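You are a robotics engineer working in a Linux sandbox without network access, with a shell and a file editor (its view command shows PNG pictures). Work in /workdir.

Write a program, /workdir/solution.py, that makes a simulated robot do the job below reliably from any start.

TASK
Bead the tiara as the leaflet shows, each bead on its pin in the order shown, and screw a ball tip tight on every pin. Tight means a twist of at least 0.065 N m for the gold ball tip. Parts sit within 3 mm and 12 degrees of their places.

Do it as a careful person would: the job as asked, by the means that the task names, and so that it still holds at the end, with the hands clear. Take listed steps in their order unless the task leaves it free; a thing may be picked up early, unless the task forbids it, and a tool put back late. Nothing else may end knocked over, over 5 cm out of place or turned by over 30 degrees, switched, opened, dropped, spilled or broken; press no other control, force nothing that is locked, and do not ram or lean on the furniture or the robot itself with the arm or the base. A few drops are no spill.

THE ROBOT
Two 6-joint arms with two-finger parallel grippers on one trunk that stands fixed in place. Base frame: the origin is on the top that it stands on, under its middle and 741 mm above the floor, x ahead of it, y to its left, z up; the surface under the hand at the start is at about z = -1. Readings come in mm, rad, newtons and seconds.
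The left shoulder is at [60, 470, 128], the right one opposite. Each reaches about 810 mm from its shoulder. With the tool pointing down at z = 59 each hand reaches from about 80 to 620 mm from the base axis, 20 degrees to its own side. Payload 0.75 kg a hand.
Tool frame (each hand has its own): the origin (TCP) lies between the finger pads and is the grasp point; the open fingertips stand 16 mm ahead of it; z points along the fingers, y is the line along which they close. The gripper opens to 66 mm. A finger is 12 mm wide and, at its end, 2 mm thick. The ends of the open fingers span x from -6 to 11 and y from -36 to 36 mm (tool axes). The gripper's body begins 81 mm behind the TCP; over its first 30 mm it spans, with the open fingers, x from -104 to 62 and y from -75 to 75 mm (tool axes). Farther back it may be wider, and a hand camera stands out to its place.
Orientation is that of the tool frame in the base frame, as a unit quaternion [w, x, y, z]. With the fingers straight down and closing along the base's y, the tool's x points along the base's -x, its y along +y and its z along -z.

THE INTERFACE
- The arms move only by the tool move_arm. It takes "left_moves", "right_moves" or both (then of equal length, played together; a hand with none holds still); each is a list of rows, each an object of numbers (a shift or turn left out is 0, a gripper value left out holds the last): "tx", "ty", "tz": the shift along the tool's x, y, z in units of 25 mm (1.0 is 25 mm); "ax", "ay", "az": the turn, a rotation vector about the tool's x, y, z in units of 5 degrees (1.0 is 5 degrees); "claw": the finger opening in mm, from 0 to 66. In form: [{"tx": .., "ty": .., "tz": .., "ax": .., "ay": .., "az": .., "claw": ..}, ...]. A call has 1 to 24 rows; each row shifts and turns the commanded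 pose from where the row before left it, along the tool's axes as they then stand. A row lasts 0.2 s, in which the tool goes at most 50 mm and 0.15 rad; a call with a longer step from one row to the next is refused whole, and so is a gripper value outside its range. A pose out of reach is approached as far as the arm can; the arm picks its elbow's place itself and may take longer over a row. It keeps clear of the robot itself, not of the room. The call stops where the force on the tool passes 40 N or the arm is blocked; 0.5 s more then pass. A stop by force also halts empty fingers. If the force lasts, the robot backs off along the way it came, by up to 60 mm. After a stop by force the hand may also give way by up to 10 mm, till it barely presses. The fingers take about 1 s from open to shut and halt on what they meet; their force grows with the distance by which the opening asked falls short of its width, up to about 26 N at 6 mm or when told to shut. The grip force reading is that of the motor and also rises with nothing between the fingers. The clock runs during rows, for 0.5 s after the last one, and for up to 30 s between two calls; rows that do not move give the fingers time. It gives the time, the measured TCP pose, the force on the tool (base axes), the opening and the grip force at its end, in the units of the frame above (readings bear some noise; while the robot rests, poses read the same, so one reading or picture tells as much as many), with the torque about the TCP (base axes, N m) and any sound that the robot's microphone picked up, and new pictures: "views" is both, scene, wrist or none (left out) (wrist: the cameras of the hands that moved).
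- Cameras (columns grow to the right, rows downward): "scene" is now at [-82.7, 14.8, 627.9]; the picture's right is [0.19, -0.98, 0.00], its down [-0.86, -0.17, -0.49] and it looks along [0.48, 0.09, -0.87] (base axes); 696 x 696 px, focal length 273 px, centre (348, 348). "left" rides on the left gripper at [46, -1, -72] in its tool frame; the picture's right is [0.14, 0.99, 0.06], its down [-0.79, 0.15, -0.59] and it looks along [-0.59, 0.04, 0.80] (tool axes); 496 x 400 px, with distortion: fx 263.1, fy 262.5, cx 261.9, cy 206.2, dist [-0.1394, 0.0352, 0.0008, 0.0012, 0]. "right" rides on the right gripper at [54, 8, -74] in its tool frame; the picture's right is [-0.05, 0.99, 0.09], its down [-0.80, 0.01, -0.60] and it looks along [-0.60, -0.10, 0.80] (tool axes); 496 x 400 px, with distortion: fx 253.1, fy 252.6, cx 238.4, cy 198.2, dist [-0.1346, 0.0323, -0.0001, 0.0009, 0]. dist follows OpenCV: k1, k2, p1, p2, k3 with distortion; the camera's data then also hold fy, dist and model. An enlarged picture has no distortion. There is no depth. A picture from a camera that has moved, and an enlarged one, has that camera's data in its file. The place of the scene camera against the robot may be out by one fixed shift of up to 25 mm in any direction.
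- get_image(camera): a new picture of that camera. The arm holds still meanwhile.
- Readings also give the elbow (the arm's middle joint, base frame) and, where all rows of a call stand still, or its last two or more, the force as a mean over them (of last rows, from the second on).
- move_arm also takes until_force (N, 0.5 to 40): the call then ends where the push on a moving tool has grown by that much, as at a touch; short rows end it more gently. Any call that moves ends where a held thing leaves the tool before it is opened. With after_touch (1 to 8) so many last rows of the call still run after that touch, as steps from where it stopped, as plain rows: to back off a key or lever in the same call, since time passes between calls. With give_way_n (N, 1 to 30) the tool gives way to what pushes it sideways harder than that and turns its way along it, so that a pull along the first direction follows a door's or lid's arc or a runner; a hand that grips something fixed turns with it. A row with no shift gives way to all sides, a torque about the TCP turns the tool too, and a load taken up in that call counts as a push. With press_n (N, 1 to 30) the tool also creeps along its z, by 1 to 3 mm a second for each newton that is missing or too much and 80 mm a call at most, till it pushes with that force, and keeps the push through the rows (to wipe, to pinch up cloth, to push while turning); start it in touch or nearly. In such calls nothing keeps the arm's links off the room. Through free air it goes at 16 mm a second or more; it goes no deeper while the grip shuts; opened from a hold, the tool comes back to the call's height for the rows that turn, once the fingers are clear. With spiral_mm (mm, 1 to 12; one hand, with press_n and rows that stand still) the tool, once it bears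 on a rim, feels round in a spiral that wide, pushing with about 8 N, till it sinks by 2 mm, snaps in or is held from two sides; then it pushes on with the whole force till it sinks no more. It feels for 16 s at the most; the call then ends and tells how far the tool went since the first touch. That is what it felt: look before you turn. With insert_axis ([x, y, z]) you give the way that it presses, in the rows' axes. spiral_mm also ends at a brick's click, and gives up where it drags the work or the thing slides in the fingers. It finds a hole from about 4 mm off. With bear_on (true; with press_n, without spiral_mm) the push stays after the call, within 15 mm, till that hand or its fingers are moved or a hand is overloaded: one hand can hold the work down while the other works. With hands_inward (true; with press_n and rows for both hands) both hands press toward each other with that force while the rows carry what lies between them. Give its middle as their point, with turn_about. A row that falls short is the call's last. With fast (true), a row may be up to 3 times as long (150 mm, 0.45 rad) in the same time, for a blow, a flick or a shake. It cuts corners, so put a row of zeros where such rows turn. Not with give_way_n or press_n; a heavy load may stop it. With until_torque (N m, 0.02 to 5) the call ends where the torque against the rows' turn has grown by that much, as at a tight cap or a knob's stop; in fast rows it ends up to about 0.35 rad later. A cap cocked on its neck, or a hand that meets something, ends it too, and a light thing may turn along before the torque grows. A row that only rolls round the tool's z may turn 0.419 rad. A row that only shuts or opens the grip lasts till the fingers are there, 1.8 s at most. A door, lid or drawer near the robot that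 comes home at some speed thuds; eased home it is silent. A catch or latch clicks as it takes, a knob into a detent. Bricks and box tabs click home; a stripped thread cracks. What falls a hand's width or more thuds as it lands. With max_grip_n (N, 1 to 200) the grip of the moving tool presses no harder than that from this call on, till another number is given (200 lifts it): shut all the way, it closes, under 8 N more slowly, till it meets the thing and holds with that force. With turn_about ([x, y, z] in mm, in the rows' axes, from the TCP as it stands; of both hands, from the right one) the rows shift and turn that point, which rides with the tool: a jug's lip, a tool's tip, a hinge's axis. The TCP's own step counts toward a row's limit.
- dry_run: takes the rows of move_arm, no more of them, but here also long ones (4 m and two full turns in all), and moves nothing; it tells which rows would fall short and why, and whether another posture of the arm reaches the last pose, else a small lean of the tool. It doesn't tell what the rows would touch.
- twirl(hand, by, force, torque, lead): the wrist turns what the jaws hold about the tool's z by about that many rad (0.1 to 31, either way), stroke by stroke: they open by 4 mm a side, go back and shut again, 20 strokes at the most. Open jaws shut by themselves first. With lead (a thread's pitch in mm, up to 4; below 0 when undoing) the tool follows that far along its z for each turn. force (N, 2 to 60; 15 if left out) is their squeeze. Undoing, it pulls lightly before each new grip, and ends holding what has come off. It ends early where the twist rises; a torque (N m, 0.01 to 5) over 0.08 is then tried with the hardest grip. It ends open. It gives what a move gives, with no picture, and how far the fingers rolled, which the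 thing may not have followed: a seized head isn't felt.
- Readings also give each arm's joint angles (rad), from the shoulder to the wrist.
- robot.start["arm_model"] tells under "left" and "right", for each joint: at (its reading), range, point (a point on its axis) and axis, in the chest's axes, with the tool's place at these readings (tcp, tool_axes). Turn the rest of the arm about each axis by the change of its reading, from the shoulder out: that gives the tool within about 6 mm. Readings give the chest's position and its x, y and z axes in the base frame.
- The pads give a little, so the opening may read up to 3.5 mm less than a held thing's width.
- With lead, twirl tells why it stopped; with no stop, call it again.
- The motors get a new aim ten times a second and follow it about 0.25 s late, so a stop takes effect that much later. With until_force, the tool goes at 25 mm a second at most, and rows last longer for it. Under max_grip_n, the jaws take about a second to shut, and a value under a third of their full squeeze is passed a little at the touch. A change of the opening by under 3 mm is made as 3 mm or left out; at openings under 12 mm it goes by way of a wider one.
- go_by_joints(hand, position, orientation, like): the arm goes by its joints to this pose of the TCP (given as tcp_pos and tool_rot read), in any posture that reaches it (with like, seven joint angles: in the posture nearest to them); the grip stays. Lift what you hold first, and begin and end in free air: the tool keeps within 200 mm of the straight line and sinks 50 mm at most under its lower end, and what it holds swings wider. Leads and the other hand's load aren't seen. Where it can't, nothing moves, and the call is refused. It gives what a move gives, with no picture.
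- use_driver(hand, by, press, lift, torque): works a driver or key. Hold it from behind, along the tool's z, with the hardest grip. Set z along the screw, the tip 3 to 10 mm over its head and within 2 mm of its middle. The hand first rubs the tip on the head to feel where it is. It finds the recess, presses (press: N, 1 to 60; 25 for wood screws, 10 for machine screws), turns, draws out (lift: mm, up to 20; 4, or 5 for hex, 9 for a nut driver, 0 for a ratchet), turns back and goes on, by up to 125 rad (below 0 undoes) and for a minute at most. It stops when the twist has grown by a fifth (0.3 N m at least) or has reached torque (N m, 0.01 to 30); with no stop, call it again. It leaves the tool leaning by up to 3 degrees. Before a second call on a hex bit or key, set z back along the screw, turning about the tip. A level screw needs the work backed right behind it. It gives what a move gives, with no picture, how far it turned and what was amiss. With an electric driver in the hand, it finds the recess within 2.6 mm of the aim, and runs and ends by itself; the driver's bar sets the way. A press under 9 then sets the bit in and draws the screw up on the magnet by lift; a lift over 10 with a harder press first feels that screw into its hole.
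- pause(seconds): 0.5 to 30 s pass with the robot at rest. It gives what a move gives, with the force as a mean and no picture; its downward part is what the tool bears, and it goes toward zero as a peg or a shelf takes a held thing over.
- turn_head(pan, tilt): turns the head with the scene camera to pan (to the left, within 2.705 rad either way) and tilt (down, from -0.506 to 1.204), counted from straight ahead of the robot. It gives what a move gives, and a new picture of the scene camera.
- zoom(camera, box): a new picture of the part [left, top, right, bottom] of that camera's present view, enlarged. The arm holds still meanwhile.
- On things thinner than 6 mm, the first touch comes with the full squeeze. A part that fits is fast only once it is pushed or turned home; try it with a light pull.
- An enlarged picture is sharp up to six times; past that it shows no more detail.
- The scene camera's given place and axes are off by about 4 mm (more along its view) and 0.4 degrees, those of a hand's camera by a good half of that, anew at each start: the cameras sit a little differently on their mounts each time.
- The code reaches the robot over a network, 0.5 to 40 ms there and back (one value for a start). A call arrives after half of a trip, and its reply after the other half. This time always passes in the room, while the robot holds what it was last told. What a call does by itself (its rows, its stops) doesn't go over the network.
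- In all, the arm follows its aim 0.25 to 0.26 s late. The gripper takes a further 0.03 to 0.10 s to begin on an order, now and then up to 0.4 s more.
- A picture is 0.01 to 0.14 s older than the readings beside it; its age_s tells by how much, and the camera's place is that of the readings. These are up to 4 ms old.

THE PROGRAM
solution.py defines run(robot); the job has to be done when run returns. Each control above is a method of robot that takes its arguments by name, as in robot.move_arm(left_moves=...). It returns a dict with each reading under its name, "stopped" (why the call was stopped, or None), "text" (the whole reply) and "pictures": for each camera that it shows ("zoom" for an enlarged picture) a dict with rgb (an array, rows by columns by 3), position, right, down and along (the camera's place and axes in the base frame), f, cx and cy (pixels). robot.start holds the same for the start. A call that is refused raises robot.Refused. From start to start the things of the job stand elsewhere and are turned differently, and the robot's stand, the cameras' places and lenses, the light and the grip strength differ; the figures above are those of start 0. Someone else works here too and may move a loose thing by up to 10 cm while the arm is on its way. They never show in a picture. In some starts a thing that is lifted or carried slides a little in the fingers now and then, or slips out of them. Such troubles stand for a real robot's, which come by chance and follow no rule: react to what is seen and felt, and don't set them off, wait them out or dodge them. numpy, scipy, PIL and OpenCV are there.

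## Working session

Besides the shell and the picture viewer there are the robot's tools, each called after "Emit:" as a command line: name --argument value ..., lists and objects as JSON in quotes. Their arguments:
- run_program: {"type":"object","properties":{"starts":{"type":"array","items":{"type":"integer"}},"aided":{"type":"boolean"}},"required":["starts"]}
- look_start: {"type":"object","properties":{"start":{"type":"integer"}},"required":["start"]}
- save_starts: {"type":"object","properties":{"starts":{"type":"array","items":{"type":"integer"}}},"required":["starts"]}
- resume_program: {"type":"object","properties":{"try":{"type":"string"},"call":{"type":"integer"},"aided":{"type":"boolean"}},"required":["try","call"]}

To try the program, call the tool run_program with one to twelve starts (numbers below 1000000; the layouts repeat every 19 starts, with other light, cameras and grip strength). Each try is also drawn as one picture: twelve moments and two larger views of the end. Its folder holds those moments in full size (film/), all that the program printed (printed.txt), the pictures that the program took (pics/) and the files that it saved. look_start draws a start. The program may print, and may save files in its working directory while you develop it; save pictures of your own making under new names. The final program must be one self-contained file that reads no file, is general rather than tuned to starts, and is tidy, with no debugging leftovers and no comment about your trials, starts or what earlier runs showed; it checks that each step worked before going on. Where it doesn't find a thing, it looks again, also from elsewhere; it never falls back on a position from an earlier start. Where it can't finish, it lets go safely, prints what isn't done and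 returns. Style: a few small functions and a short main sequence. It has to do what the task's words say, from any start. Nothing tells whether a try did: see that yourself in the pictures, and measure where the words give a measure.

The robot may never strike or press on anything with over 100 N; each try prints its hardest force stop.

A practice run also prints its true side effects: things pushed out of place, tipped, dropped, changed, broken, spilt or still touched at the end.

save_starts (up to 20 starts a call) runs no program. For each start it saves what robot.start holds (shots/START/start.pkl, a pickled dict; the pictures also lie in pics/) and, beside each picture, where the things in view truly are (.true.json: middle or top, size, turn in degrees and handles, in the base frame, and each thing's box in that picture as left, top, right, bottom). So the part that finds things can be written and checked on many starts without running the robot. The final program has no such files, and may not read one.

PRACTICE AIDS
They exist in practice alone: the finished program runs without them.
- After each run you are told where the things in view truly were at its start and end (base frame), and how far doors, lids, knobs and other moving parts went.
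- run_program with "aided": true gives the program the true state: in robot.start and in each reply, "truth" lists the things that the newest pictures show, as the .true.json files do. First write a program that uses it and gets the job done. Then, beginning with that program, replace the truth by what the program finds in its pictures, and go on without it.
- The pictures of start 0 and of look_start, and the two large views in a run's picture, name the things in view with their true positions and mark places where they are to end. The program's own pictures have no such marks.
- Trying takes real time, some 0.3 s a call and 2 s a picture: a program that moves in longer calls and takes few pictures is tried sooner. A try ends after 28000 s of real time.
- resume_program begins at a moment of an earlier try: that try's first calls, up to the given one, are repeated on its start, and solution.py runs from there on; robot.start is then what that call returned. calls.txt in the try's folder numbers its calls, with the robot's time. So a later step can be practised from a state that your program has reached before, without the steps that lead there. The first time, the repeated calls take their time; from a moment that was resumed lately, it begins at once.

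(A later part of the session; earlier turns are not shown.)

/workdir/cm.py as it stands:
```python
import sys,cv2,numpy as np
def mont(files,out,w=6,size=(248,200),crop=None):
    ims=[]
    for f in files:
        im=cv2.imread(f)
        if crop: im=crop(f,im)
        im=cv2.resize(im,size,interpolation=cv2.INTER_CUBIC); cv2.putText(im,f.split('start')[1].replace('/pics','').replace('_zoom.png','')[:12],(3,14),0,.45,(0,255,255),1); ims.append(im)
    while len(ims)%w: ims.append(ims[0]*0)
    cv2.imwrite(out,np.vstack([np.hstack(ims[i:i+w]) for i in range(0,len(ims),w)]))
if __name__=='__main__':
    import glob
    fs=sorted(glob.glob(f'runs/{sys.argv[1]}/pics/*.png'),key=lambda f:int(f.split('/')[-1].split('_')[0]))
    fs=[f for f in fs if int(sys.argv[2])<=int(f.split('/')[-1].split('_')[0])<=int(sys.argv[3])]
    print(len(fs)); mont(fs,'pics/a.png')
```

Emit:
run_program --starts '[57000,57020,57040,57060,57080,57100,57120,57140,57220,57260,57280,57360]'

```text
start 57000: the program ran to its end; ended at 1439 s after 945 calls; force stops 0; side effects: none; picture: runs/066_start57000/film.png
truly, at the start (base frame, mm): large purple bead middle [419.0, -142.0, 20.0], turned -102.0 degrees; white bead middle [57.0, 62.0, 6.0], turned 97.0 degrees; red bead middle [259.0, -203.0, 18.0], turned -107.0 degrees; long blue bead middle [401.0, 284.0, 17.0], turned -77.0 degrees; red bead middle [230.0, 42.0, 18.0], turned -126.0 degrees; white bead middle [327.0, 133.0, 17.0], turned -171.0 degrees; red bead middle [298.0, -212.0, 18.0], turned -147.0 degrees; white bead middle [205.0, 304.0, 17.0], turned -139.0 degrees; long blue bead middle [207.0, -106.0, 5.0], turned -49.0 degrees; long blue bead middle [182.0, 106.0, 6.0], turned -7.0 degrees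; gold ball tip middle [303.0, -175.0, 18.0], turned -179.0 degrees; gold ball tip middle [466.0, -72.0, 18.0], turned 76.0 degrees; gold ball tip middle [417.0, -26.0, 18.0], turned -106.0 degrees; gold ball tip middle [463.0, -128.0, 18.0], turned 53.0 degrees; gold ball tip middle [432.0, 249.0, 18.0], turned -116.0 degrees; tiara band middle [342.0, 43.0, 56.0], turned -84.0 degrees
truly, at the end (base frame, mm): large purple bead middle [286.0, 41.0, 39.0], turned 169.0 degrees; white bead middle [287.0, 41.0, 55.0], turned 152.0 degrees; red bead middle [286.0, 40.0, 70.0], turned 171.0 degrees; long blue bead middle [327.0, 106.0, 39.0], turned -158.0 degrees; red bead middle [296.0, 79.0, 37.0], turned -84.0 degrees; white bead middle [300.0, 2.0, 52.0], turned -68.0 degrees; white bead middle [296.0, 79.0, 52.0], turned 176.0 degrees; long blue bead middle [287.0, 40.0, 87.0], turned -157.0 degrees; gold ball tip middle [286.0, 40.0, 105.0], turned 178.0 degrees; gold ball tip middle [327.0, 106.0, 56.0], turned 77.0 degrees; gold ball tip middle [331.0, -22.0, 56.0], turned 45.0 degrees; gold ball tip middle [296.0, 79.0, 66.0], turned -8.0 degrees; green bead middle [232.0, 271.0, 18.0], turned -84.0 degrees; yellow bead middle [339.0, -198.0, 17.0], turned -84.0 degrees; tiara band middle [338.0, 42.0, 56.0], turned -88.0 degrees; tiara bead board middle [331.0, 41.0, 11.0], turned -84.0 degrees
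The tiara is finished.

start 57020: the program ran to its end; ended at 1480 s after 958 calls; force stops 0; side effects: none; picture: runs/066_start57020/film.png
truly, at the start (base frame, mm): large purple bead middle [165.0, -76.0, 0.0], turned 35.0 degrees; white bead middle [201.0, 278.0, 8.0], turned 62.0 degrees; red bead middle [339.0, -224.0, -1.0], turned 33.0 degrees; long blue bead middle [337.0, 237.0, 8.0], turned 61.0 degrees; red bead middle [174.0, 24.0, -1.0], turned 167.0 degrees; white bead middle [361.0, 178.0, 8.0], turned 135.0 degrees; red bead middle [373.0, -147.0, 9.0], turned 104.0 degrees; white bead middle [264.0, 381.0, -3.0], turned -177.0 degrees; long blue bead middle [191.0, 216.0, 8.0], turned -5.0 degrees; long blue bead middle [220.0, -70.0, 8.0], turned -90.0 degrees; gold ball tip middle [247.0, 236.0, 9.0], turned -25.0 degrees; gold ball tip middle [190.0, -215.0, -3.0], turned -40.0 degrees; gold ball tip middle [148.0, 207.0, -2.0], turned 13.0 degrees; gold ball tip middle [426.0, 33.0, -2.0], turned 114.0 degrees; gold ball tip middle [224.0, 73.0, 9.0], turned -95.0 degrees; yellow bead middle [302.0, -126.0, 8.0], turned -84.0 degrees
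truly, at the end (base frame, mm): large purple bead middle [247.0, 99.0, 29.0], turned 93.0 degrees; white bead middle [247.0, 99.0, 44.0], turned 30.0 degrees; long blue bead middle [283.0, 163.0, 29.0], turned -28.0 degrees; white bead middle [261.0, 64.0, 41.0], turned -138.0 degrees; red bead middle [247.0, 99.0, 58.0], turned -154.0 degrees; white bead middle [255.0, 137.0, 41.0], turned -27.0 degrees; long blue bead middle [247.0, 100.0, 75.0], turned 106.0 degrees; gold ball tip middle [255.0, 137.0, 55.0], turned -147.0 degrees; gold ball tip middle [247.0, 100.0, 91.0], turned 123.0 degrees; gold ball tip middle [283.0, 163.0, 45.0], turned -7.0 degrees; gold ball tip middle [261.0, 64.0, 55.0], turned 112.0 degrees; gold ball tip middle [292.0, 42.0, 45.0], turned 18.0 degrees; green bead middle [193.0, 319.0, 9.0], turned -84.0 degrees; tiara band middle [296.0, 103.0, 45.0], turned -86.0 degrees; tiara bead board middle [289.0, 102.0, 2.0], turned -84.0 degrees; yellow bead middle [299.0, -124.0, 8.0], turned -84.0 degrees
The tiara is finished.

start 57040: the program ran to its end; ended at 1423 s after 888 calls; force stops 0; side effects: none; picture: runs/066_start57040/film.png
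truly, at the start (base frame, mm): large purple bead middle [62.0, -97.0, 9.0], turned -174.0 degrees; white bead middle [27.0, 117.0, 6.0], turned -127.0 degrees; red bead middle [72.0, -165.0, 8.0], turned 4.0 degrees; long blue bead middle [147.0, -4.0, 18.0], turned -27.0 degrees; red bead middle [247.0, 85.0, 19.0], turned 115.0 degrees; white bead middle [349.0, 230.0, 17.0], turned 153.0 degrees; red bead middle [159.0, -296.0, 8.0], turned 158.0 degrees; white bead middle [266.0, 314.0, 6.0], turned 136.0 degrees; long blue bead middle [353.0, 148.0, 18.0], turned 43.0 degrees; long blue bead middle [218.0, -156.0, 18.0], turned 1.0 degrees; gold ball tip middle [185.0, -111.0, 18.0], turned 33.0 degrees; gold ball tip middle [89.0, 23.0, 7.0], turned -13.0 degrees; gold ball tip middle [298.0, 171.0, 18.0], turned 84.0 degrees; gold ball tip middle [341.0, -107.0, 6.0], turned 97.0 degrees; gold ball tip middle [195.0, 254.0, 18.0], turned -68.0 degrees; tiara band middle [230.0, -10.0, 57.0], turned -96.0 degrees
truly, at the end (base frame, mm): large purple bead middle [178.0, -1.0, 39.0], turned 180.0 degrees; white bead middle [184.0, -41.0, 52.0], turned 44.0 degrees; red bead middle [178.0, -1.0, 70.0], turned -108.0 degrees; long blue bead middle [178.0, -1.0, 87.0], turned -11.0 degrees; red bead middle [194.0, 35.0, 38.0], turned 85.0 degrees; white bead middle [178.0, -1.0, 55.0], turned 99.0 degrees; red bead middle [183.0, -40.0, 38.0], turned 164.0 degrees; white bead middle [194.0, 36.0, 52.0], turned 99.0 degrees; long blue bead middle [230.0, 56.0, 39.0], turned -8.0 degrees; long blue bead middle [210.0, -70.0, 39.0], turned -49.0 degrees; gold ball tip middle [184.0, -41.0, 67.0], turned -90.0 degrees; gold ball tip middle [178.0, -1.0, 105.0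], turned 164.0 degrees; gold ball tip middle [230.0, 56.0, 56.0], turned -56.0 degrees; gold ball tip middle [211.0, -70.0, 56.0], turned 138.0 degrees; gold ball tip middle [195.0, 35.0, 67.0], turned 151.0 degrees; green bead middle [171.0, 236.0, 19.0], turned -96.0 degrees
The tiara is finished.

start 57060: the program ran to its end; ended at 1409 s after 924 calls; force stops 0; side effects: none; picture: runs/066_start57060/film.png
truly, at the start (base frame, mm): large purple bead middle [109.0, -334.0, 10.0], turned 14.0 degrees; white bead middle [317.0, -268.0, 18.0], turned 68.0 degrees; red bead middle [260.0, 246.0, 20.0], turned 150.0 degrees; long blue bead middle [78.0, 129.0, 7.0], turned -127.0 degrees; red bead middle [69.0, -159.0, 8.0], turned -1.0 degrees; white bead middle [345.0, -127.0, 18.0], turned 99.0 degrees; red bead middle [291.0, 238.0, 20.0], turned -155.0 degrees; white bead middle [242.0, -245.0, 18.0], turned -111.0 degrees; long blue bead middle [128.0, -164.0, 18.0], turned 131.0 degrees; long blue bead middle [199.0, 257.0, 18.0], turned 11.0 degrees; gold ball tip middle [189.0, 82.0, 19.0], turned 53.0 degrees; gold ball tip middle [102.0, -221.0, 19.0], turned 138.0 degrees; gold ball tip middle [338.0, 203.0, 19.0], turned 50.0 degrees; gold ball tip middle [73.0, -269.0, 8.0], turned -80.0 degrees; gold ball tip middle [246.0, 202.0, 19.0], turned 164.0 degrees; tiara band middle [247.0, -22.0, 59.0], turned -93.0 degrees
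truly, at the end (base frame, mm): large purple bead middle [192.0, -15.0, 41.0], turned 101.0 degrees; white bead middle [207.0, 24.0, 55.0], turned 107.0 degrees; red bead middle [208.0, 23.0, 39.0], turned 39.0 degrees; long blue bead middle [192.0, -14.0, 91.0], turned -143.0 degrees; red bead middle [198.0, -56.0, 39.0], turned -64.0 degrees; white bead middle [192.0, -15.0, 58.0], turned 130.0 degrees; red bead middle [192.0, -15.0, 73.0], turned 155.0 degrees; long blue bead middle [228.0, -85.0, 41.0], turned -16.0 degrees; long blue bead middle [244.0, 46.0, 41.0], turned -39.0 degrees; gold ball tip middle [191.0, -15.0, 109.0], turned -63.0 degrees; gold ball tip middle [228.0, -86.0, 59.0], turned 3.0 degrees; gold ball tip middle [243.0, 46.0, 59.0], turned -46.0 degrees; gold ball tip middle [198.0, -56.0, 69.0], turned -113.0 degrees; gold ball tip middle [208.0, 23.0, 69.0], turned -55.0 degrees; green bead middle [174.0, 229.0, 20.0], turned -94.0 degrees; yellow bead middle [206.0, -267.0, 18.0], turned -94.0 degrees
The tiara is finished.

start 57080: the program ran to its end; ended at 1243 s after 832 calls; force stops 0; side effects: none; picture: runs/066_start57080/film.png
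truly, at the start (base frame, mm): large purple bead middle [434.0, 167.0, 14.0], turned 123.0 degrees; white bead middle [183.0, -7.0, 0.0], turned -31.0 degrees; red bead middle [313.0, 135.0, 13.0], turned 75.0 degrees; long blue bead middle [330.0, -131.0, 12.0], turned -7.0 degrees; red bead middle [457.0, 289.0, 13.0], turned -55.0 degrees; white bead middle [269.0, 208.0, 11.0], turned 142.0 degrees; red bead middle [372.0, 282.0, 13.0], turned -157.0 degrees; white bead middle [447.0, 68.0, 11.0], turned -60.0 degrees; long blue bead middle [292.0, -246.0, 12.0], turned -171.0 degrees; long blue bead middle [197.0, 36.0, 0.0], turned 106.0 degrees; gold ball tip middle [207.0, -190.0, 12.0], turned -37.0 degrees; gold ball tip middle [231.0, 41.0, 12.0], turned 116.0 degrees; gold ball tip middle [210.0, 237.0, 1.0], turned -29.0 degrees; gold ball tip middle [328.0, 179.0, 12.0], turned -158.0 degrees; gold ball tip middle [245.0, 0.0, 12.0], turned -106.0 degrees; tiara band middle [343.0, 25.0, 51.0], turned -97.0 degrees
truly, at the end (base frame, mm): large purple bead middle [290.0, 35.0, 34.0], turned 45.0 degrees; white bead middle [295.0, -5.0, 47.0], turned -95.0 degrees; red bead middle [294.0, -4.0, 32.0], turned -140.0 degrees; long blue bead middle [289.0, 35.0, 83.0], turned 153.0 degrees; red bead middle [289.0, 35.0, 65.0], turned -118.0 degrees; white bead middle [307.0, 72.0, 47.0], turned 156.0 degrees; red bead middle [308.0, 72.0, 32.0], turned 67.0 degrees; white bead middle [289.0, 35.0, 50.0], turned -154.0 degrees; long blue bead middle [344.0, 91.0, 34.0], turned 94.0 degrees; gold ball tip middle [294.0, -5.0, 62.0], turned 85.0 degrees; gold ball tip middle [289.0, 36.0, 100.0], turned -71.0 degrees; gold ball tip middle [344.0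, 92.0, 51.0], turned -178.0 degrees; gold ball tip middle [308.0, 72.0, 62.0], turned -39.0 degrees; gold ball tip middle [321.0, -36.0, 51.0], turned 179.0 degrees; green bead middle [286.0, 275.0, 13.0], turned -97.0 degrees; yellow bead middle [290.0, -212.0, 11.0], turned -97.0 degrees
The tiara is finished.

start 57100: the program ran to its end; ended at 1257 s after 854 calls; force stops 0; side effects: none; picture: runs/066_start57100/film.png
truly, at the start (base frame, mm): large purple bead middle [352.0, -242.0, 16.0], turned -153.0 degrees; white bead middle [170.0, 36.0, 1.0], turned -155.0 degrees; red bead middle [281.0, -195.0, 15.0], turned -60.0 degrees; long blue bead middle [211.0, -92.0, 13.0], turned 152.0 degrees; red bead middle [326.0, 313.0, 15.0], turned -124.0 degrees; white bead middle [203.0, -18.0, 13.0], turned 77.0 degrees; red bead middle [142.0, 145.0, 3.0], turned 24.0 degrees; white bead middle [371.0, 298.0, 13.0], turned 49.0 degrees; long blue bead middle [341.0, -82.0, 13.0], turned -126.0 degrees; long blue bead middle [375.0, 241.0, 13.0], turned 135.0 degrees; gold ball tip middle [237.0, 211.0, 14.0], turned -129.0 degrees; gold ball tip middle [425.0, -216.0, 14.0], turned -105.0 degrees; gold ball tip middle [188.0, -54.0, 2.0], turned -78.0 degrees; gold ball tip middle [181.0, 141.0, 14.0], turned -27.0 degrees; gold ball tip middle [267.0, -62.0, 14.0], turned 150.0 degrees; yellow bead middle [332.0, -205.0, 13.0], turned -83.0 degrees
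truly, at the end (base frame, mm): large purple bead middle [269.0, 45.0, 36.0], turned 37.0 degrees; white bead middle [270.0, 45.0, 54.0], turned -29.0 degrees; red bead middle [285.0, 5.0, 35.0], turned 1.0 degrees; long blue bead middle [270.0, 45.0, 88.0], turned -17.0 degrees; red bead middle [280.0, 86.0, 35.0], turned 176.0 degrees; white bead middle [285.0, 6.0, 50.0], turned 123.0 degrees; red bead middle [270.0, 45.0, 69.0], turned 138.0 degrees; white bead middle [280.0, 87.0, 50.0], turned -34.0 degrees; long blue bead middle [319.0, -19.0, 36.0], turned -3.0 degrees; long blue bead middle [311.0, 115.0, 36.0], turned 38.0 degrees; gold ball tip middle [280.0, 87.0, 66.0], turned -103.0 degrees; gold ball tip middle [285.0, 5.0, 66.0], turned 104.0 degrees; gold ball tip middle [270.0, 45.0, 106.0], turned 27.0 degrees; gold ball tip middle [311.0, 116.0, 55.0], turned 176.0 degrees; gold ball tip middle [319.0, -19.0, 55.0], turned -17.0 degrees; green bead middle [207.0, 288.0, 15.0], turned -83.0 degrees
The tiara is finished.

start 57120: the program ran to its end; ended at 1436 s after 929 calls; force stops 0; side effects: none; picture: runs/066_start57120/film.png
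truly, at the start (base frame, mm): large purple bead middle [163.0, 71.0, 4.0], turned -83.0 degrees; white bead middle [434.0, 203.0, 12.0], turned -115.0 degrees; red bead middle [176.0, -134.0, 2.0], turned -147.0 degrees; long blue bead middle [317.0, 255.0, 12.0], turned -157.0 degrees; red bead middle [205.0, -238.0, 13.0], turned 2.0 degrees; white bead middle [315.0, 85.0, 12.0], turned -177.0 degrees; red bead middle [200.0, 269.0, 13.0], turned 94.0 degrees; white bead middle [415.0, 28.0, 12.0], turned 68.0 degrees; long blue bead middle [438.0, -56.0, 12.0], turned 148.0 degrees; long blue bead middle [220.0, -92.0, 12.0], turned 163.0 degrees; gold ball tip middle [297.0, 132.0, 13.0], turned -1.0 degrees; gold ball tip middle [380.0, -249.0, 13.0], turned 156.0 degrees; gold ball tip middle [365.0, 88.0, 13.0], turned 10.0 degrees; gold ball tip middle [253.0, -301.0, 13.0], turned -137.0 degrees; gold ball tip middle [196.0, 9.0, 13.0], turned 73.0 degrees; tiara band middle [325.0, -11.0, 52.0], turned -90.0 degrees
truly, at the end (base frame, mm): large purple bead middle [270.0, -7.0, 34.0], turned 97.0 degrees; white bead middle [284.0, 33.0, 48.0], turned 89.0 degrees; red bead middle [270.0, -7.0, 66.0], turned 119.0 degrees; long blue bead middle [318.0, 57.0, 34.0], turned -67.0 degrees; red bead middle [280.0, -47.0, 33.0], turned 4.0 degrees; white bead middle [270.0, -7.0, 51.0], turned -178.0 degrees; white bead middle [280.0, -46.0, 48.0], turned -26.0 degrees; long blue bead middle [270.0, -6.0, 84.0], turned 173.0 degrees; gold ball tip middle [284.0, 33.0, 63.0], turned -164.0 degrees; gold ball tip middle [311.0, -74.0, 52.0], turned 140.0 degrees; gold ball tip middle [317.0, 57.0, 52.0], turned 6.0 degrees; gold ball tip middle [280.0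, -46.0, 63.0], turned 163.0 degrees; gold ball tip middle [270.0, -6.0, 102.0], turned 46.0 degrees; green bead middle [238.0, 235.0, 13.0], turned -90.0 degrees; yellow bead middle [300.0, -254.0, 12.0], turned -90.0 degrees; tiara band middle [324.0, -9.0, 52.0], turned -93.0 degrees
The tiara is finished.

start 57140: the program ran to its end; ended at 1398 s after 896 calls; force stops 0; side effects: none; picture: runs/066_start57140/film.png
truly, at the start (base frame, mm): large purple bead middle [182.0, 174.0, 10.0], turned -50.0 degrees; white bead middle [304.0, 219.0, 7.0], turned 25.0 degrees; red bead middle [86.0, 156.0, -2.0], turned 174.0 degrees; long blue bead middle [123.0, -19.0, 7.0], turned -68.0 degrees; red bead middle [305.0, -222.0, 8.0], turned 36.0 degrees; white bead middle [16.0, 97.0, -3.0], turned 42.0 degrees; red bead middle [81.0, -124.0, -2.0], turned -100.0 degrees; white bead middle [321.0, 272.0, 7.0], turned 10.0 degrees; long blue bead middle [335.0, 134.0, -3.0], turned 68.0 degrees; long blue bead middle [284.0, 245.0, 7.0], turned -31.0 degrees; gold ball tip middle [322.0, -90.0, 8.0], turned -22.0 degrees; gold ball tip middle [169.0, -262.0, -2.0], turned -89.0 degrees; gold ball tip middle [181.0, -74.0, 8.0], turned 30.0 degrees; gold ball tip middle [254.0, -243.0, -2.0], turned 115.0 degrees; gold ball tip middle [288.0, 178.0, 8.0], turned 75.0 degrees; tiara band middle [222.0, 33.0, 43.0], turned -89.0 degrees
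truly, at the end (base frame, mm): large purple bead middle [173.0, 35.0, 27.0], turned -69.0 degrees; white bead middle [173.0, 35.0, 42.0], turned 33.0 degrees; red bead middle [184.0, 70.0, 26.0], turned 65.0 degrees; red bead middle [184.0, -2.0, 26.0], turned 92.0 degrees; white bead middle [184.0, -1.0, 39.0], turned -136.0 degrees; red bead middle [172.0, 34.0, 56.0], turned 162.0 degrees; white bead middle [183.0, 70.0, 39.0], turned -30.0 degrees; long blue bead middle [172.0, 34.0, 72.0], turned -117.0 degrees; long blue bead middle [212.0, 94.0, 27.0], turned 35.0 degrees; gold ball tip middle [173.0, 34.0, 88.0], turned -157.0 degrees; gold ball tip middle [184.0, -1.0, 53.0], turned 136.0 degrees; gold ball tip middle [212.0, 93.0, 43.0], turned 35.0 degrees; gold ball tip middle [213.0, -24.0, 43.0], turned 78.0 degrees; gold ball tip middle [183.0, 70.0, 53.0], turned -148.0 degrees; green bead middle [139.0, 252.0, 8.0], turned -89.0 degrees; yellow bead middle [204.0, -185.0, 7.0], turned -89.0 degrees
The tiara is finished.

start 57220: the program ran to its end; ended at 1538 s after 1019 calls; force stops 0; side effects: none; picture: runs/066_start57220/film.png
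truly, at the start (base frame, mm): large purple bead middle [195.0, 159.0, 17.0], turned -164.0 degrees; white bead middle [98.0, 52.0, 3.0], turned 34.0 degrees; red bead middle [110.0, 123.0, 5.0], turned 111.0 degrees; long blue bead middle [157.0, 66.0, 14.0], turned -68.0 degrees; red bead middle [94.0, -146.0, 4.0], turned -42.0 degrees; white bead middle [340.0, 95.0, 14.0], turned 150.0 degrees; red bead middle [209.0, -292.0, 4.0], turned 167.0 degrees; white bead middle [223.0, 207.0, 14.0], turned -167.0 degrees; long blue bead middle [117.0, -96.0, 3.0], turned -50.0 degrees; long blue bead middle [100.0, 140.0, 3.0], turned -172.0 degrees; gold ball tip middle [288.0, 188.0, 15.0], turned -59.0 degrees; gold ball tip middle [207.0, -221.0, 15.0], turned 100.0 degrees; gold ball tip middle [155.0, -76.0, 15.0], turned 48.0 degrees; gold ball tip middle [109.0, -235.0, 4.0], turned -75.0 degrees; gold ball tip middle [160.0, 150.0, 15.0], turned 158.0 degrees; tiara band middle [266.0, 9.0, 52.0], turned -88.0 degrees
truly, at the end (base frame, mm): large purple bead middle [212.0, 13.0, 35.0], turned -111.0 degrees; red bead middle [224.0, 50.0, 34.0], turned 25.0 degrees; long blue bead middle [212.0, 13.0, 82.0], turned -178.0 degrees; red bead middle [212.0, 13.0, 65.0], turned -51.0 degrees; white bead middle [212.0, 13.0, 51.0], turned -173.0 degrees; red bead middle [223.0, -25.0, 34.0], turned -172.0 degrees; white bead middle [224.0, 50.0, 48.0], turned 105.0 degrees; long blue bead middle [252.0, -50.0, 35.0], turned -72.0 degrees; long blue bead middle [255.0, 73.0, 35.0], turned -70.0 degrees; gold ball tip middle [224.0, 50.0, 62.0], turned 14.0 degrees; gold ball tip middle [222.0, -25.0, 62.0], turned 3.0 degrees; gold ball tip middle [255.0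, 73.0, 52.0], turned 27.0 degrees; gold ball tip middle [252.0, -50.0, 52.0], turned -175.0 degrees; gold ball tip middle [212.0, 13.0, 99.0], turned 117.0 degrees; green bead middle [174.0, 238.0, 15.0], turned -88.0 degrees; yellow bead middle [248.0, -221.0, 14.0], turned -88.0 degrees
The tiara is finished.

start 57260: the program ran to its end; ended at 6256 s after 2539 calls; force stops 0; side effects: none; picture: runs/066_start57260/film.png
truly, at the start (base frame, mm): large purple bead middle [159.0, 233.0, 12.0], turned 23.0 degrees; white bead middle [67.0, 196.0, 9.0], turned 158.0 degrees; red bead middle [124.0, 181.0, 11.0], turned -102.0 degrees; long blue bead middle [129.0, 29.0, 10.0], turned 52.0 degrees; red bead middle [96.0, 61.0, 11.0], turned -36.0 degrees; white bead middle [269.0, -179.0, 9.0], turned -100.0 degrees; red bead middle [239.0, -123.0, 11.0], turned 21.0 degrees; white bead middle [247.0, 204.0, 9.0], turned 177.0 degrees; long blue bead middle [47.0, 240.0, -1.0], turned -134.0 degrees; long blue bead middle [219.0, 403.0, -2.0], turned 46.0 degrees; gold ball tip middle [336.0, 366.0, -1.0], turned -90.0 degrees; gold ball tip middle [307.0, -67.0, 10.0], turned 147.0 degrees; gold ball tip middle [45.0, 289.0, -1.0], turned -103.0 degrees; gold ball tip middle [116.0, -167.0, 10.0], turned 138.0 degrees; gold ball tip middle [153.0, 381.0, -1.0], turned -31.0 degrees; green bead middle [103.0, 321.0, 11.0], turned -87.0 degrees
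truly, at the end (base frame, mm): large purple bead middle [145.0, 92.0, 31.0], turned 22.0 degrees; red bead middle [156.0, 130.0, 30.0], turned 179.0 degrees; red bead middle [145.0, 92.0, 62.0], turned -157.0 degrees; red bead middle [156.0, 54.0, 30.0], turned 28.0 degrees; white bead middle [156.0, 130.0, 44.0], turned 112.0 degrees; long blue bead middle [145.0, 92.0, 79.0], turned -70.0 degrees; long blue bead middle [188.0, 154.0, 31.0], turned -123.0 degrees; gold ball tip middle [188.0, 155.0, 48.0], turned -84.0 degrees; gold ball tip middle [186.0, 29.0, 48.0], turned -24.0 degrees; gold ball tip middle [-16.0, 329.0, -1.0], turned 74.0 degrees; gold ball tip middle [156.0, 54.0, 58.0], turned 26.0 degrees; gold ball tip middle [156.0, 130.0, 58.0], turned -16.0 degrees; green bead middle [103.0, 321.0, 11.0], turned -87.0 degrees; tiara band middle [196.0, 92.0, 48.0], turned -91.0 degrees; yellow bead middle [185.0, -145.0, 9.0], turned -87.0 degrees; tiara bead board middle [189.0, 90.0, 4.0], turned -87.0 degrees
ball tip for the centre pin: no ball tip is found
ball tip for the centre pin: no ball tip is found
ball tip for the centre pin: no ball tip is found
ball tip for the centre pin: no ball tip is found
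ball tip for the centre pin: no ball tip is found
ball tip for the centre pin: no ball tip is found
ball tip for the centre pin: no ball tip is found
ball tip for the centre pin: no ball tip is found
Stopped: it was tried too often
Not done: ball tip on the centre pin

start 57280: the program ran to its end; ended at 1425 s after 947 calls; force stops 0; side effects: none; picture: runs/066_start57280/film.png
truly, at the start (base frame, mm): large purple bead middle [207.0, -60.0, 12.0], turned -32.0 degrees; white bead middle [146.0, 61.0, -3.0], turned 140.0 degrees; red bead middle [151.0, -217.0, -1.0], turned 160.0 degrees; long blue bead middle [304.0, 46.0, 9.0], turned -90.0 degrees; red bead middle [309.0, -185.0, 10.0], turned 8.0 degrees; white bead middle [148.0, -170.0, -3.0], turned -5.0 degrees; red bead middle [258.0, -252.0, 10.0], turned -79.0 degrees; white bead middle [233.0, -357.0, 9.0], turned -96.0 degrees; long blue bead middle [259.0, 18.0, 9.0], turned -117.0 degrees; long blue bead middle [166.0, -49.0, 9.0], turned 121.0 degrees; gold ball tip middle [262.0, -208.0, 10.0], turned -180.0 degrees; gold ball tip middle [127.0, -255.0, -2.0], turned 158.0 degrees; gold ball tip middle [426.0, 168.0, -3.0], turned 86.0 degrees; gold ball tip middle [399.0, 82.0, 10.0], turned 112.0 degrees; gold ball tip middle [186.0, 200.0, 10.0], turned -5.0 degrees; tiara band middle [299.0, -67.0, 50.0], turned -89.0 degrees
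truly, at the end (base frame, mm): large purple bead middle [243.0, -65.0, 32.0], turned -118.0 degrees; red bead middle [242.0, -65.0, 64.0], turned -113.0 degrees; long blue bead middle [289.0, 0.0, 32.0], turned 61.0 degrees; red bead middle [257.0, -25.0, 30.0], turned -58.0 degrees; white bead middle [243.0, -65.0, 49.0], turned -100.0 degrees; red bead middle [253.0, -105.0, 30.0], turned 49.0 degrees; white bead middle [253.0, -105.0, 46.0], turned -66.0 degrees; long blue bead middle [243.0, -65.0, 82.0], turned 98.0 degrees; long blue bead middle [285.0, -133.0, 32.0], turned 65.0 degrees; gold ball tip middle [253.0, -106.0, 61.0], turned -38.0 degrees; gold ball tip middle [285.0, -133.0, 50.0], turned 0.0 degrees; gold ball tip middle [290.0, 0.0, 50.0], turned -47.0 degrees; gold ball tip middle [243.0, -65.0, 101.0], turned 50.0 degrees; gold ball tip middle [256.0, -25.0, 61.0], turned 29.0 degrees; yellow bead middle [279.0, -317.0, 9.0], turned -89.0 degrees; green bead middle [204.0, 178.0, 10.0], turned -89.0 degrees
The tiara is finished.

start 57360: the program ran to its end; ended at 1386 s after 934 calls; force stops 2, the hardest at 50 N; side effects: bt tip is still touched; bt tip is still touched; picture: runs/066_start57360/film.png
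truly, at the start (base frame, mm): large purple bead middle [313.0, -108.0, 12.0], turned -162.0 degrees; white bead middle [319.0, 8.0, 9.0], turned 166.0 degrees; red bead middle [60.0, -157.0, 0.0], turned -146.0 degrees; long blue bead middle [245.0, 276.0, 9.0], turned -131.0 degrees; red bead middle [106.0, 225.0, 10.0], turned 41.0 degrees; white bead middle [313.0, -24.0, 9.0], turned 17.0 degrees; red bead middle [183.0, 198.0, 10.0], turned -149.0 degrees; white bead middle [76.0, 129.0, -2.0], turned -45.0 degrees; long blue bead middle [148.0, 244.0, 9.0], turned -47.0 degrees; long blue bead middle [172.0, 376.0, -1.0], turned -180.0 degrees; gold ball tip middle [58.0, 88.0, -1.0], turned 88.0 degrees; gold ball tip middle [84.0, -85.0, 0.0], turned 129.0 degrees; gold ball tip middle [247.0, -92.0, 10.0], turned -123.0 degrees; gold ball tip middle [228.0, -49.0, 10.0], turned 29.0 degrees; gold ball tip middle [220.0, -206.0, 10.0], turned -172.0 degrees; green bead middle [137.0, 277.0, 10.0], turned -89.0 degrees
truly, at the end (base frame, mm): large purple bead middle [224.0, -452.0, 177.0], turned 62.0 degrees; white bead middle [215.0, -487.0, 192.0], turned -87.0 degrees; red bead middle [211.0, -415.0, 172.0], turned 95.0 degrees; long blue bead middle [224.0, -447.0, 223.0], turned 139.0 degrees; white bead middle [210.0, -414.0, 186.0], turned -135.0 degrees; red bead middle [224.0, -449.0, 206.0], turned 28.0 degrees; white bead middle [224.0, -450.0, 192.0], turned -121.0 degrees; long blue bead middle [180.0, -393.0, 172.0], turned 167.0 degrees; long blue bead middle [187.0, -514.0, 182.0], turned 27.0 degrees; gold ball tip middle [180.0, -392.0, 188.0], turned 1.0 degrees; gold ball tip middle [186.0, -512.0, 198.0], turned -176.0 degrees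; gold ball tip middle [210.0, -414.0, 200.0], turned -177.0 degrees; tiara band middle [174.0, -453.0, 193.0], turned 93.0 degrees; green bead middle [132.0, 284.0, 10.0], turned -89.0 degrees; yellow bead middle [199.0, -165.0, 9.0], turned -89.0 degrees; tiara bead board middle [208.0, 61.0, 4.0], turned -89.0 degrees
ball tip for the centre pin: the end of the centre pin is not seen well
ball tip for the centre pin: the right arm was stopped in row 5 (right hand): the force on the tool passed its limit at 50 N (the readings are from after the stop); the commanded pose is now the measured one
ball tip for the centre pin: the right arm was stopped in row 5 (right hand): the force on the tool passed its limit at 44 N (the readings are from after the stop); the commanded pose is now the measured one
ball tip for the centre pin: the right arm was stopped in row 9 (right hand): the held thing left the tool; the commanded pose is now the measured one
ball tip for the centre pin: the tiara is not seen standing on its board
ball tip for the centre pin: the tiara is not seen standing on its board
ball tip for the centre pin: the tiara is not seen standing on its board
ball tip for the centre pin: the tiara is not seen standing on its board
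Stopped: it was tried too often
Not done: ball tip on the centre pin
```

```bash
cd /workdir; ls runs/066_start57360/pics/*.png | sed 's/.*\///; s/_zoom.png//' | sort -n | tail -62 | tr '\n' ' '; python3 cm.py 066_start57360 880 985; cp pics/a.png pics/b.png; ls runs/066_start57260/pics/*.png | sed 's/.*\///; s/_zoom.png//' | sort -n | sed -n 150,215p | tr '\n' ' '; python3 cm.py 066_start57260 770 860
```

```text
649 656 663 670 676 681 687 696 701 708 713 719 727 735 741 751 762 764 766 772 779 781 787 795 801 808 814 821 830 839 850 852 856 863 865 872 874 879 886 892 899 906 913 922 928 938 941 945 952 959 961 966 968 970 972 974 977 980 985 987 989 991 21
726 728 733 742 749 757 766 774 787 789 792 798 804 806 810 814 821 828 830 832 840 842 853 855 860 866 873 879 889 898 905 913 916 919 920 921 922 923 924 925 927 929 933 936 937 938 939 940 941 942 944 946 948 950 953 955 957 960 962 965 968 972 974 976 979 981 18
```

View /workdir/pics/b.png

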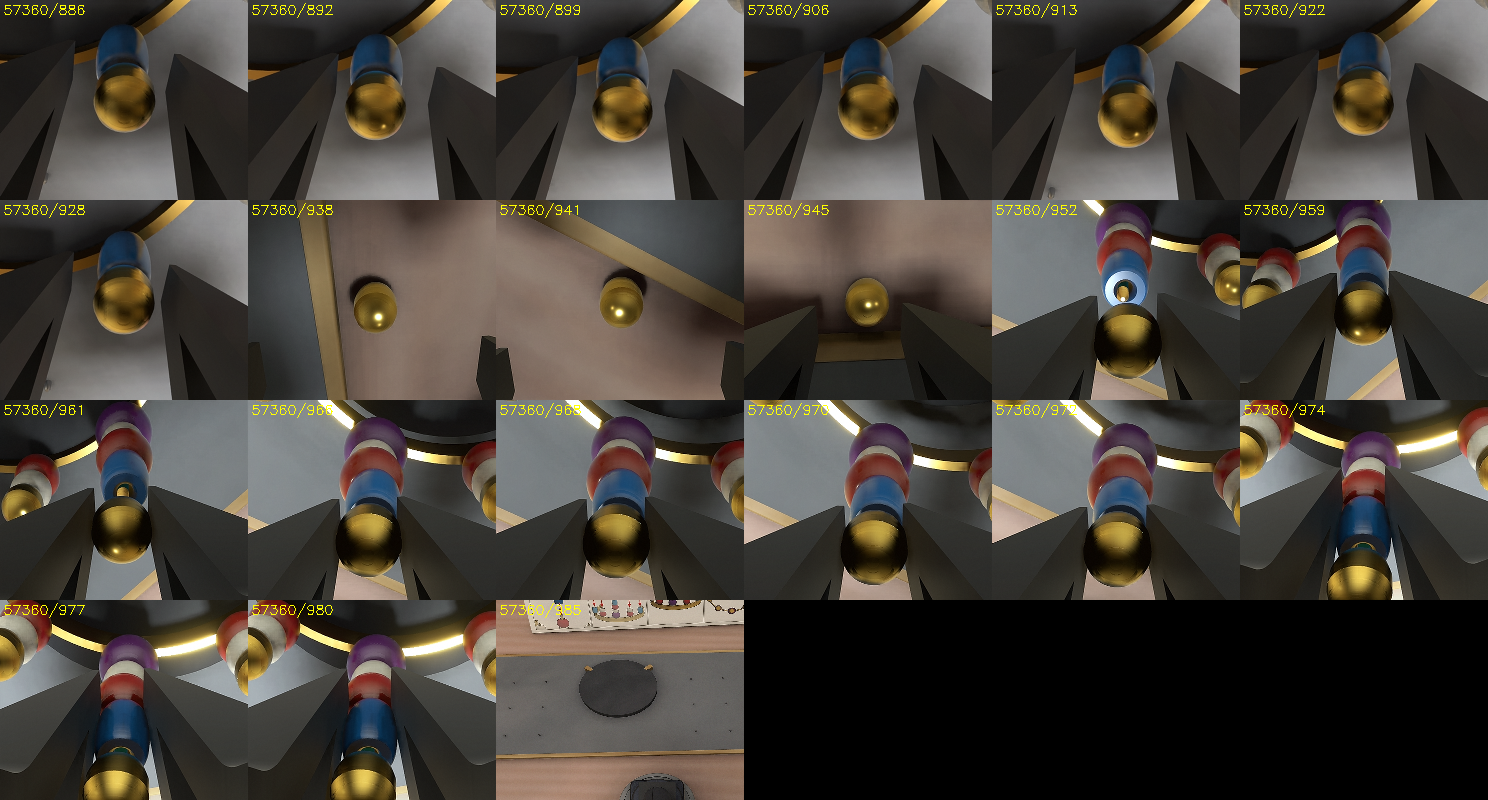

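View /workdir/pics/a.png

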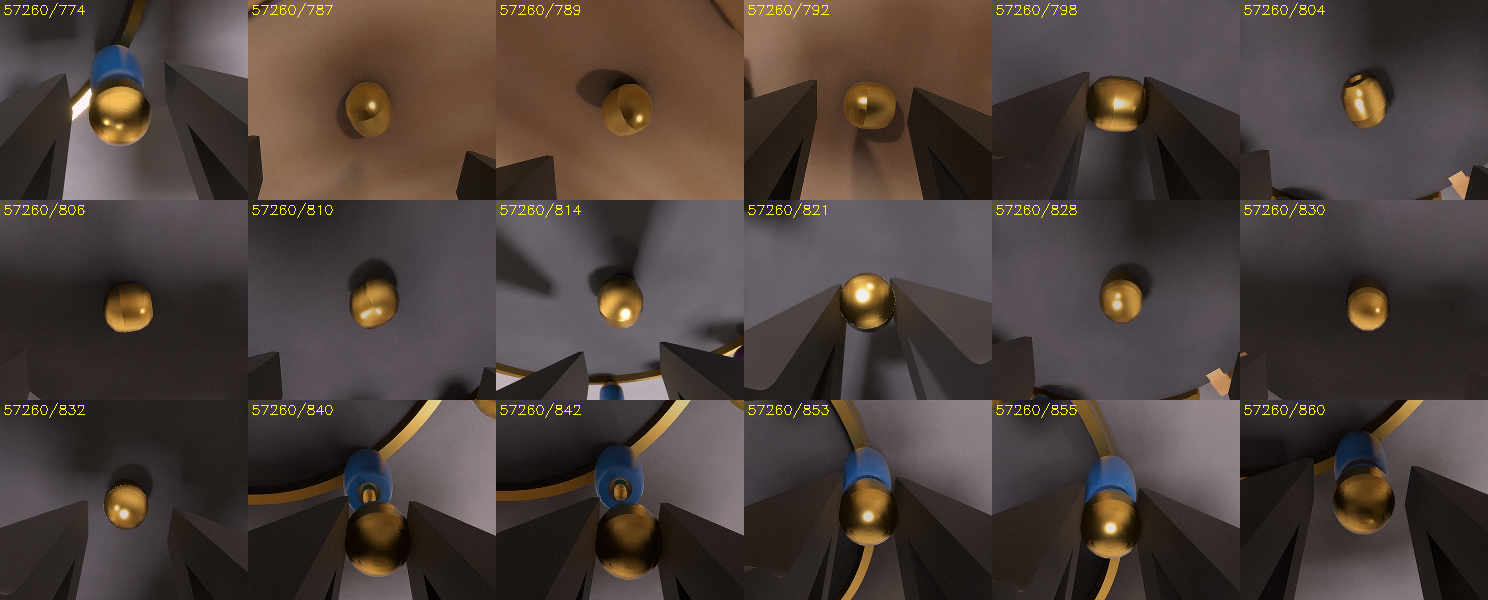

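```bash
cd /workdir; python3 cm.py 066_start57260 913 957; cp pics/a.png pics/b.png; python3 - <<'E'
from cm import mont
mont([f'runs/066_start57360/pics/{n}_zoom.png' for n in (952,959,961,966,872,874)],'pics/a.png',w=3,size=(496,400))
E
```

```text
26
```

View /workdir/pics/b.png

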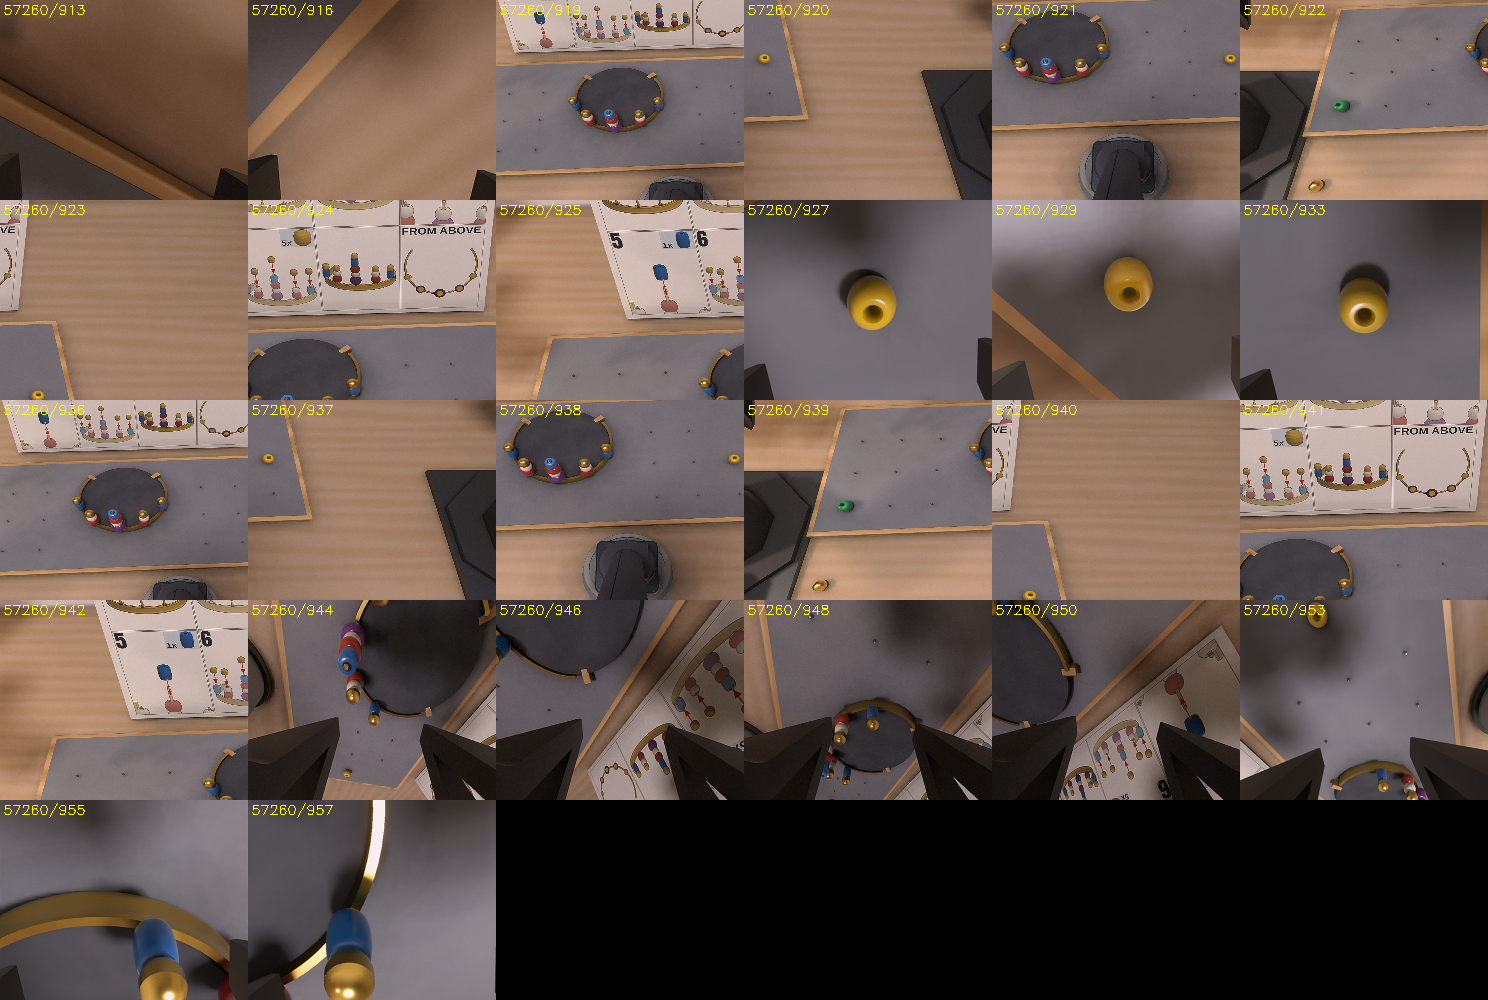

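View /workdir/pics/a.png

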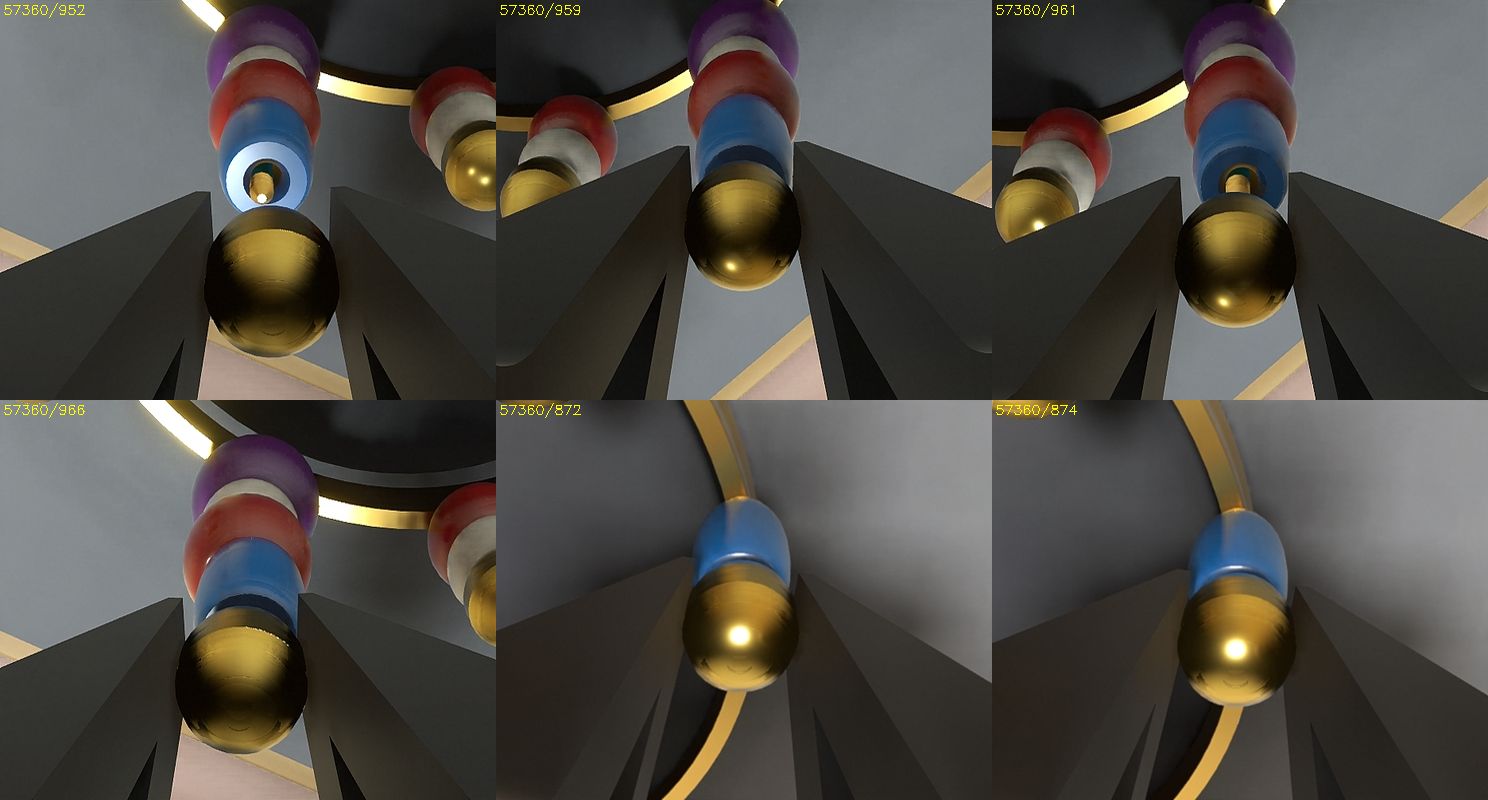

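Emit:
save_starts --starts '[57360,57260]'

```text
shots/57360: start.pkl, pics/000_scene.true.json, pics/000_right.true.json, pics/000_left.true.json
shots/57260: start.pkl, pics/000_scene.true.json, pics/000_right.true.json, pics/000_left.true.json
```

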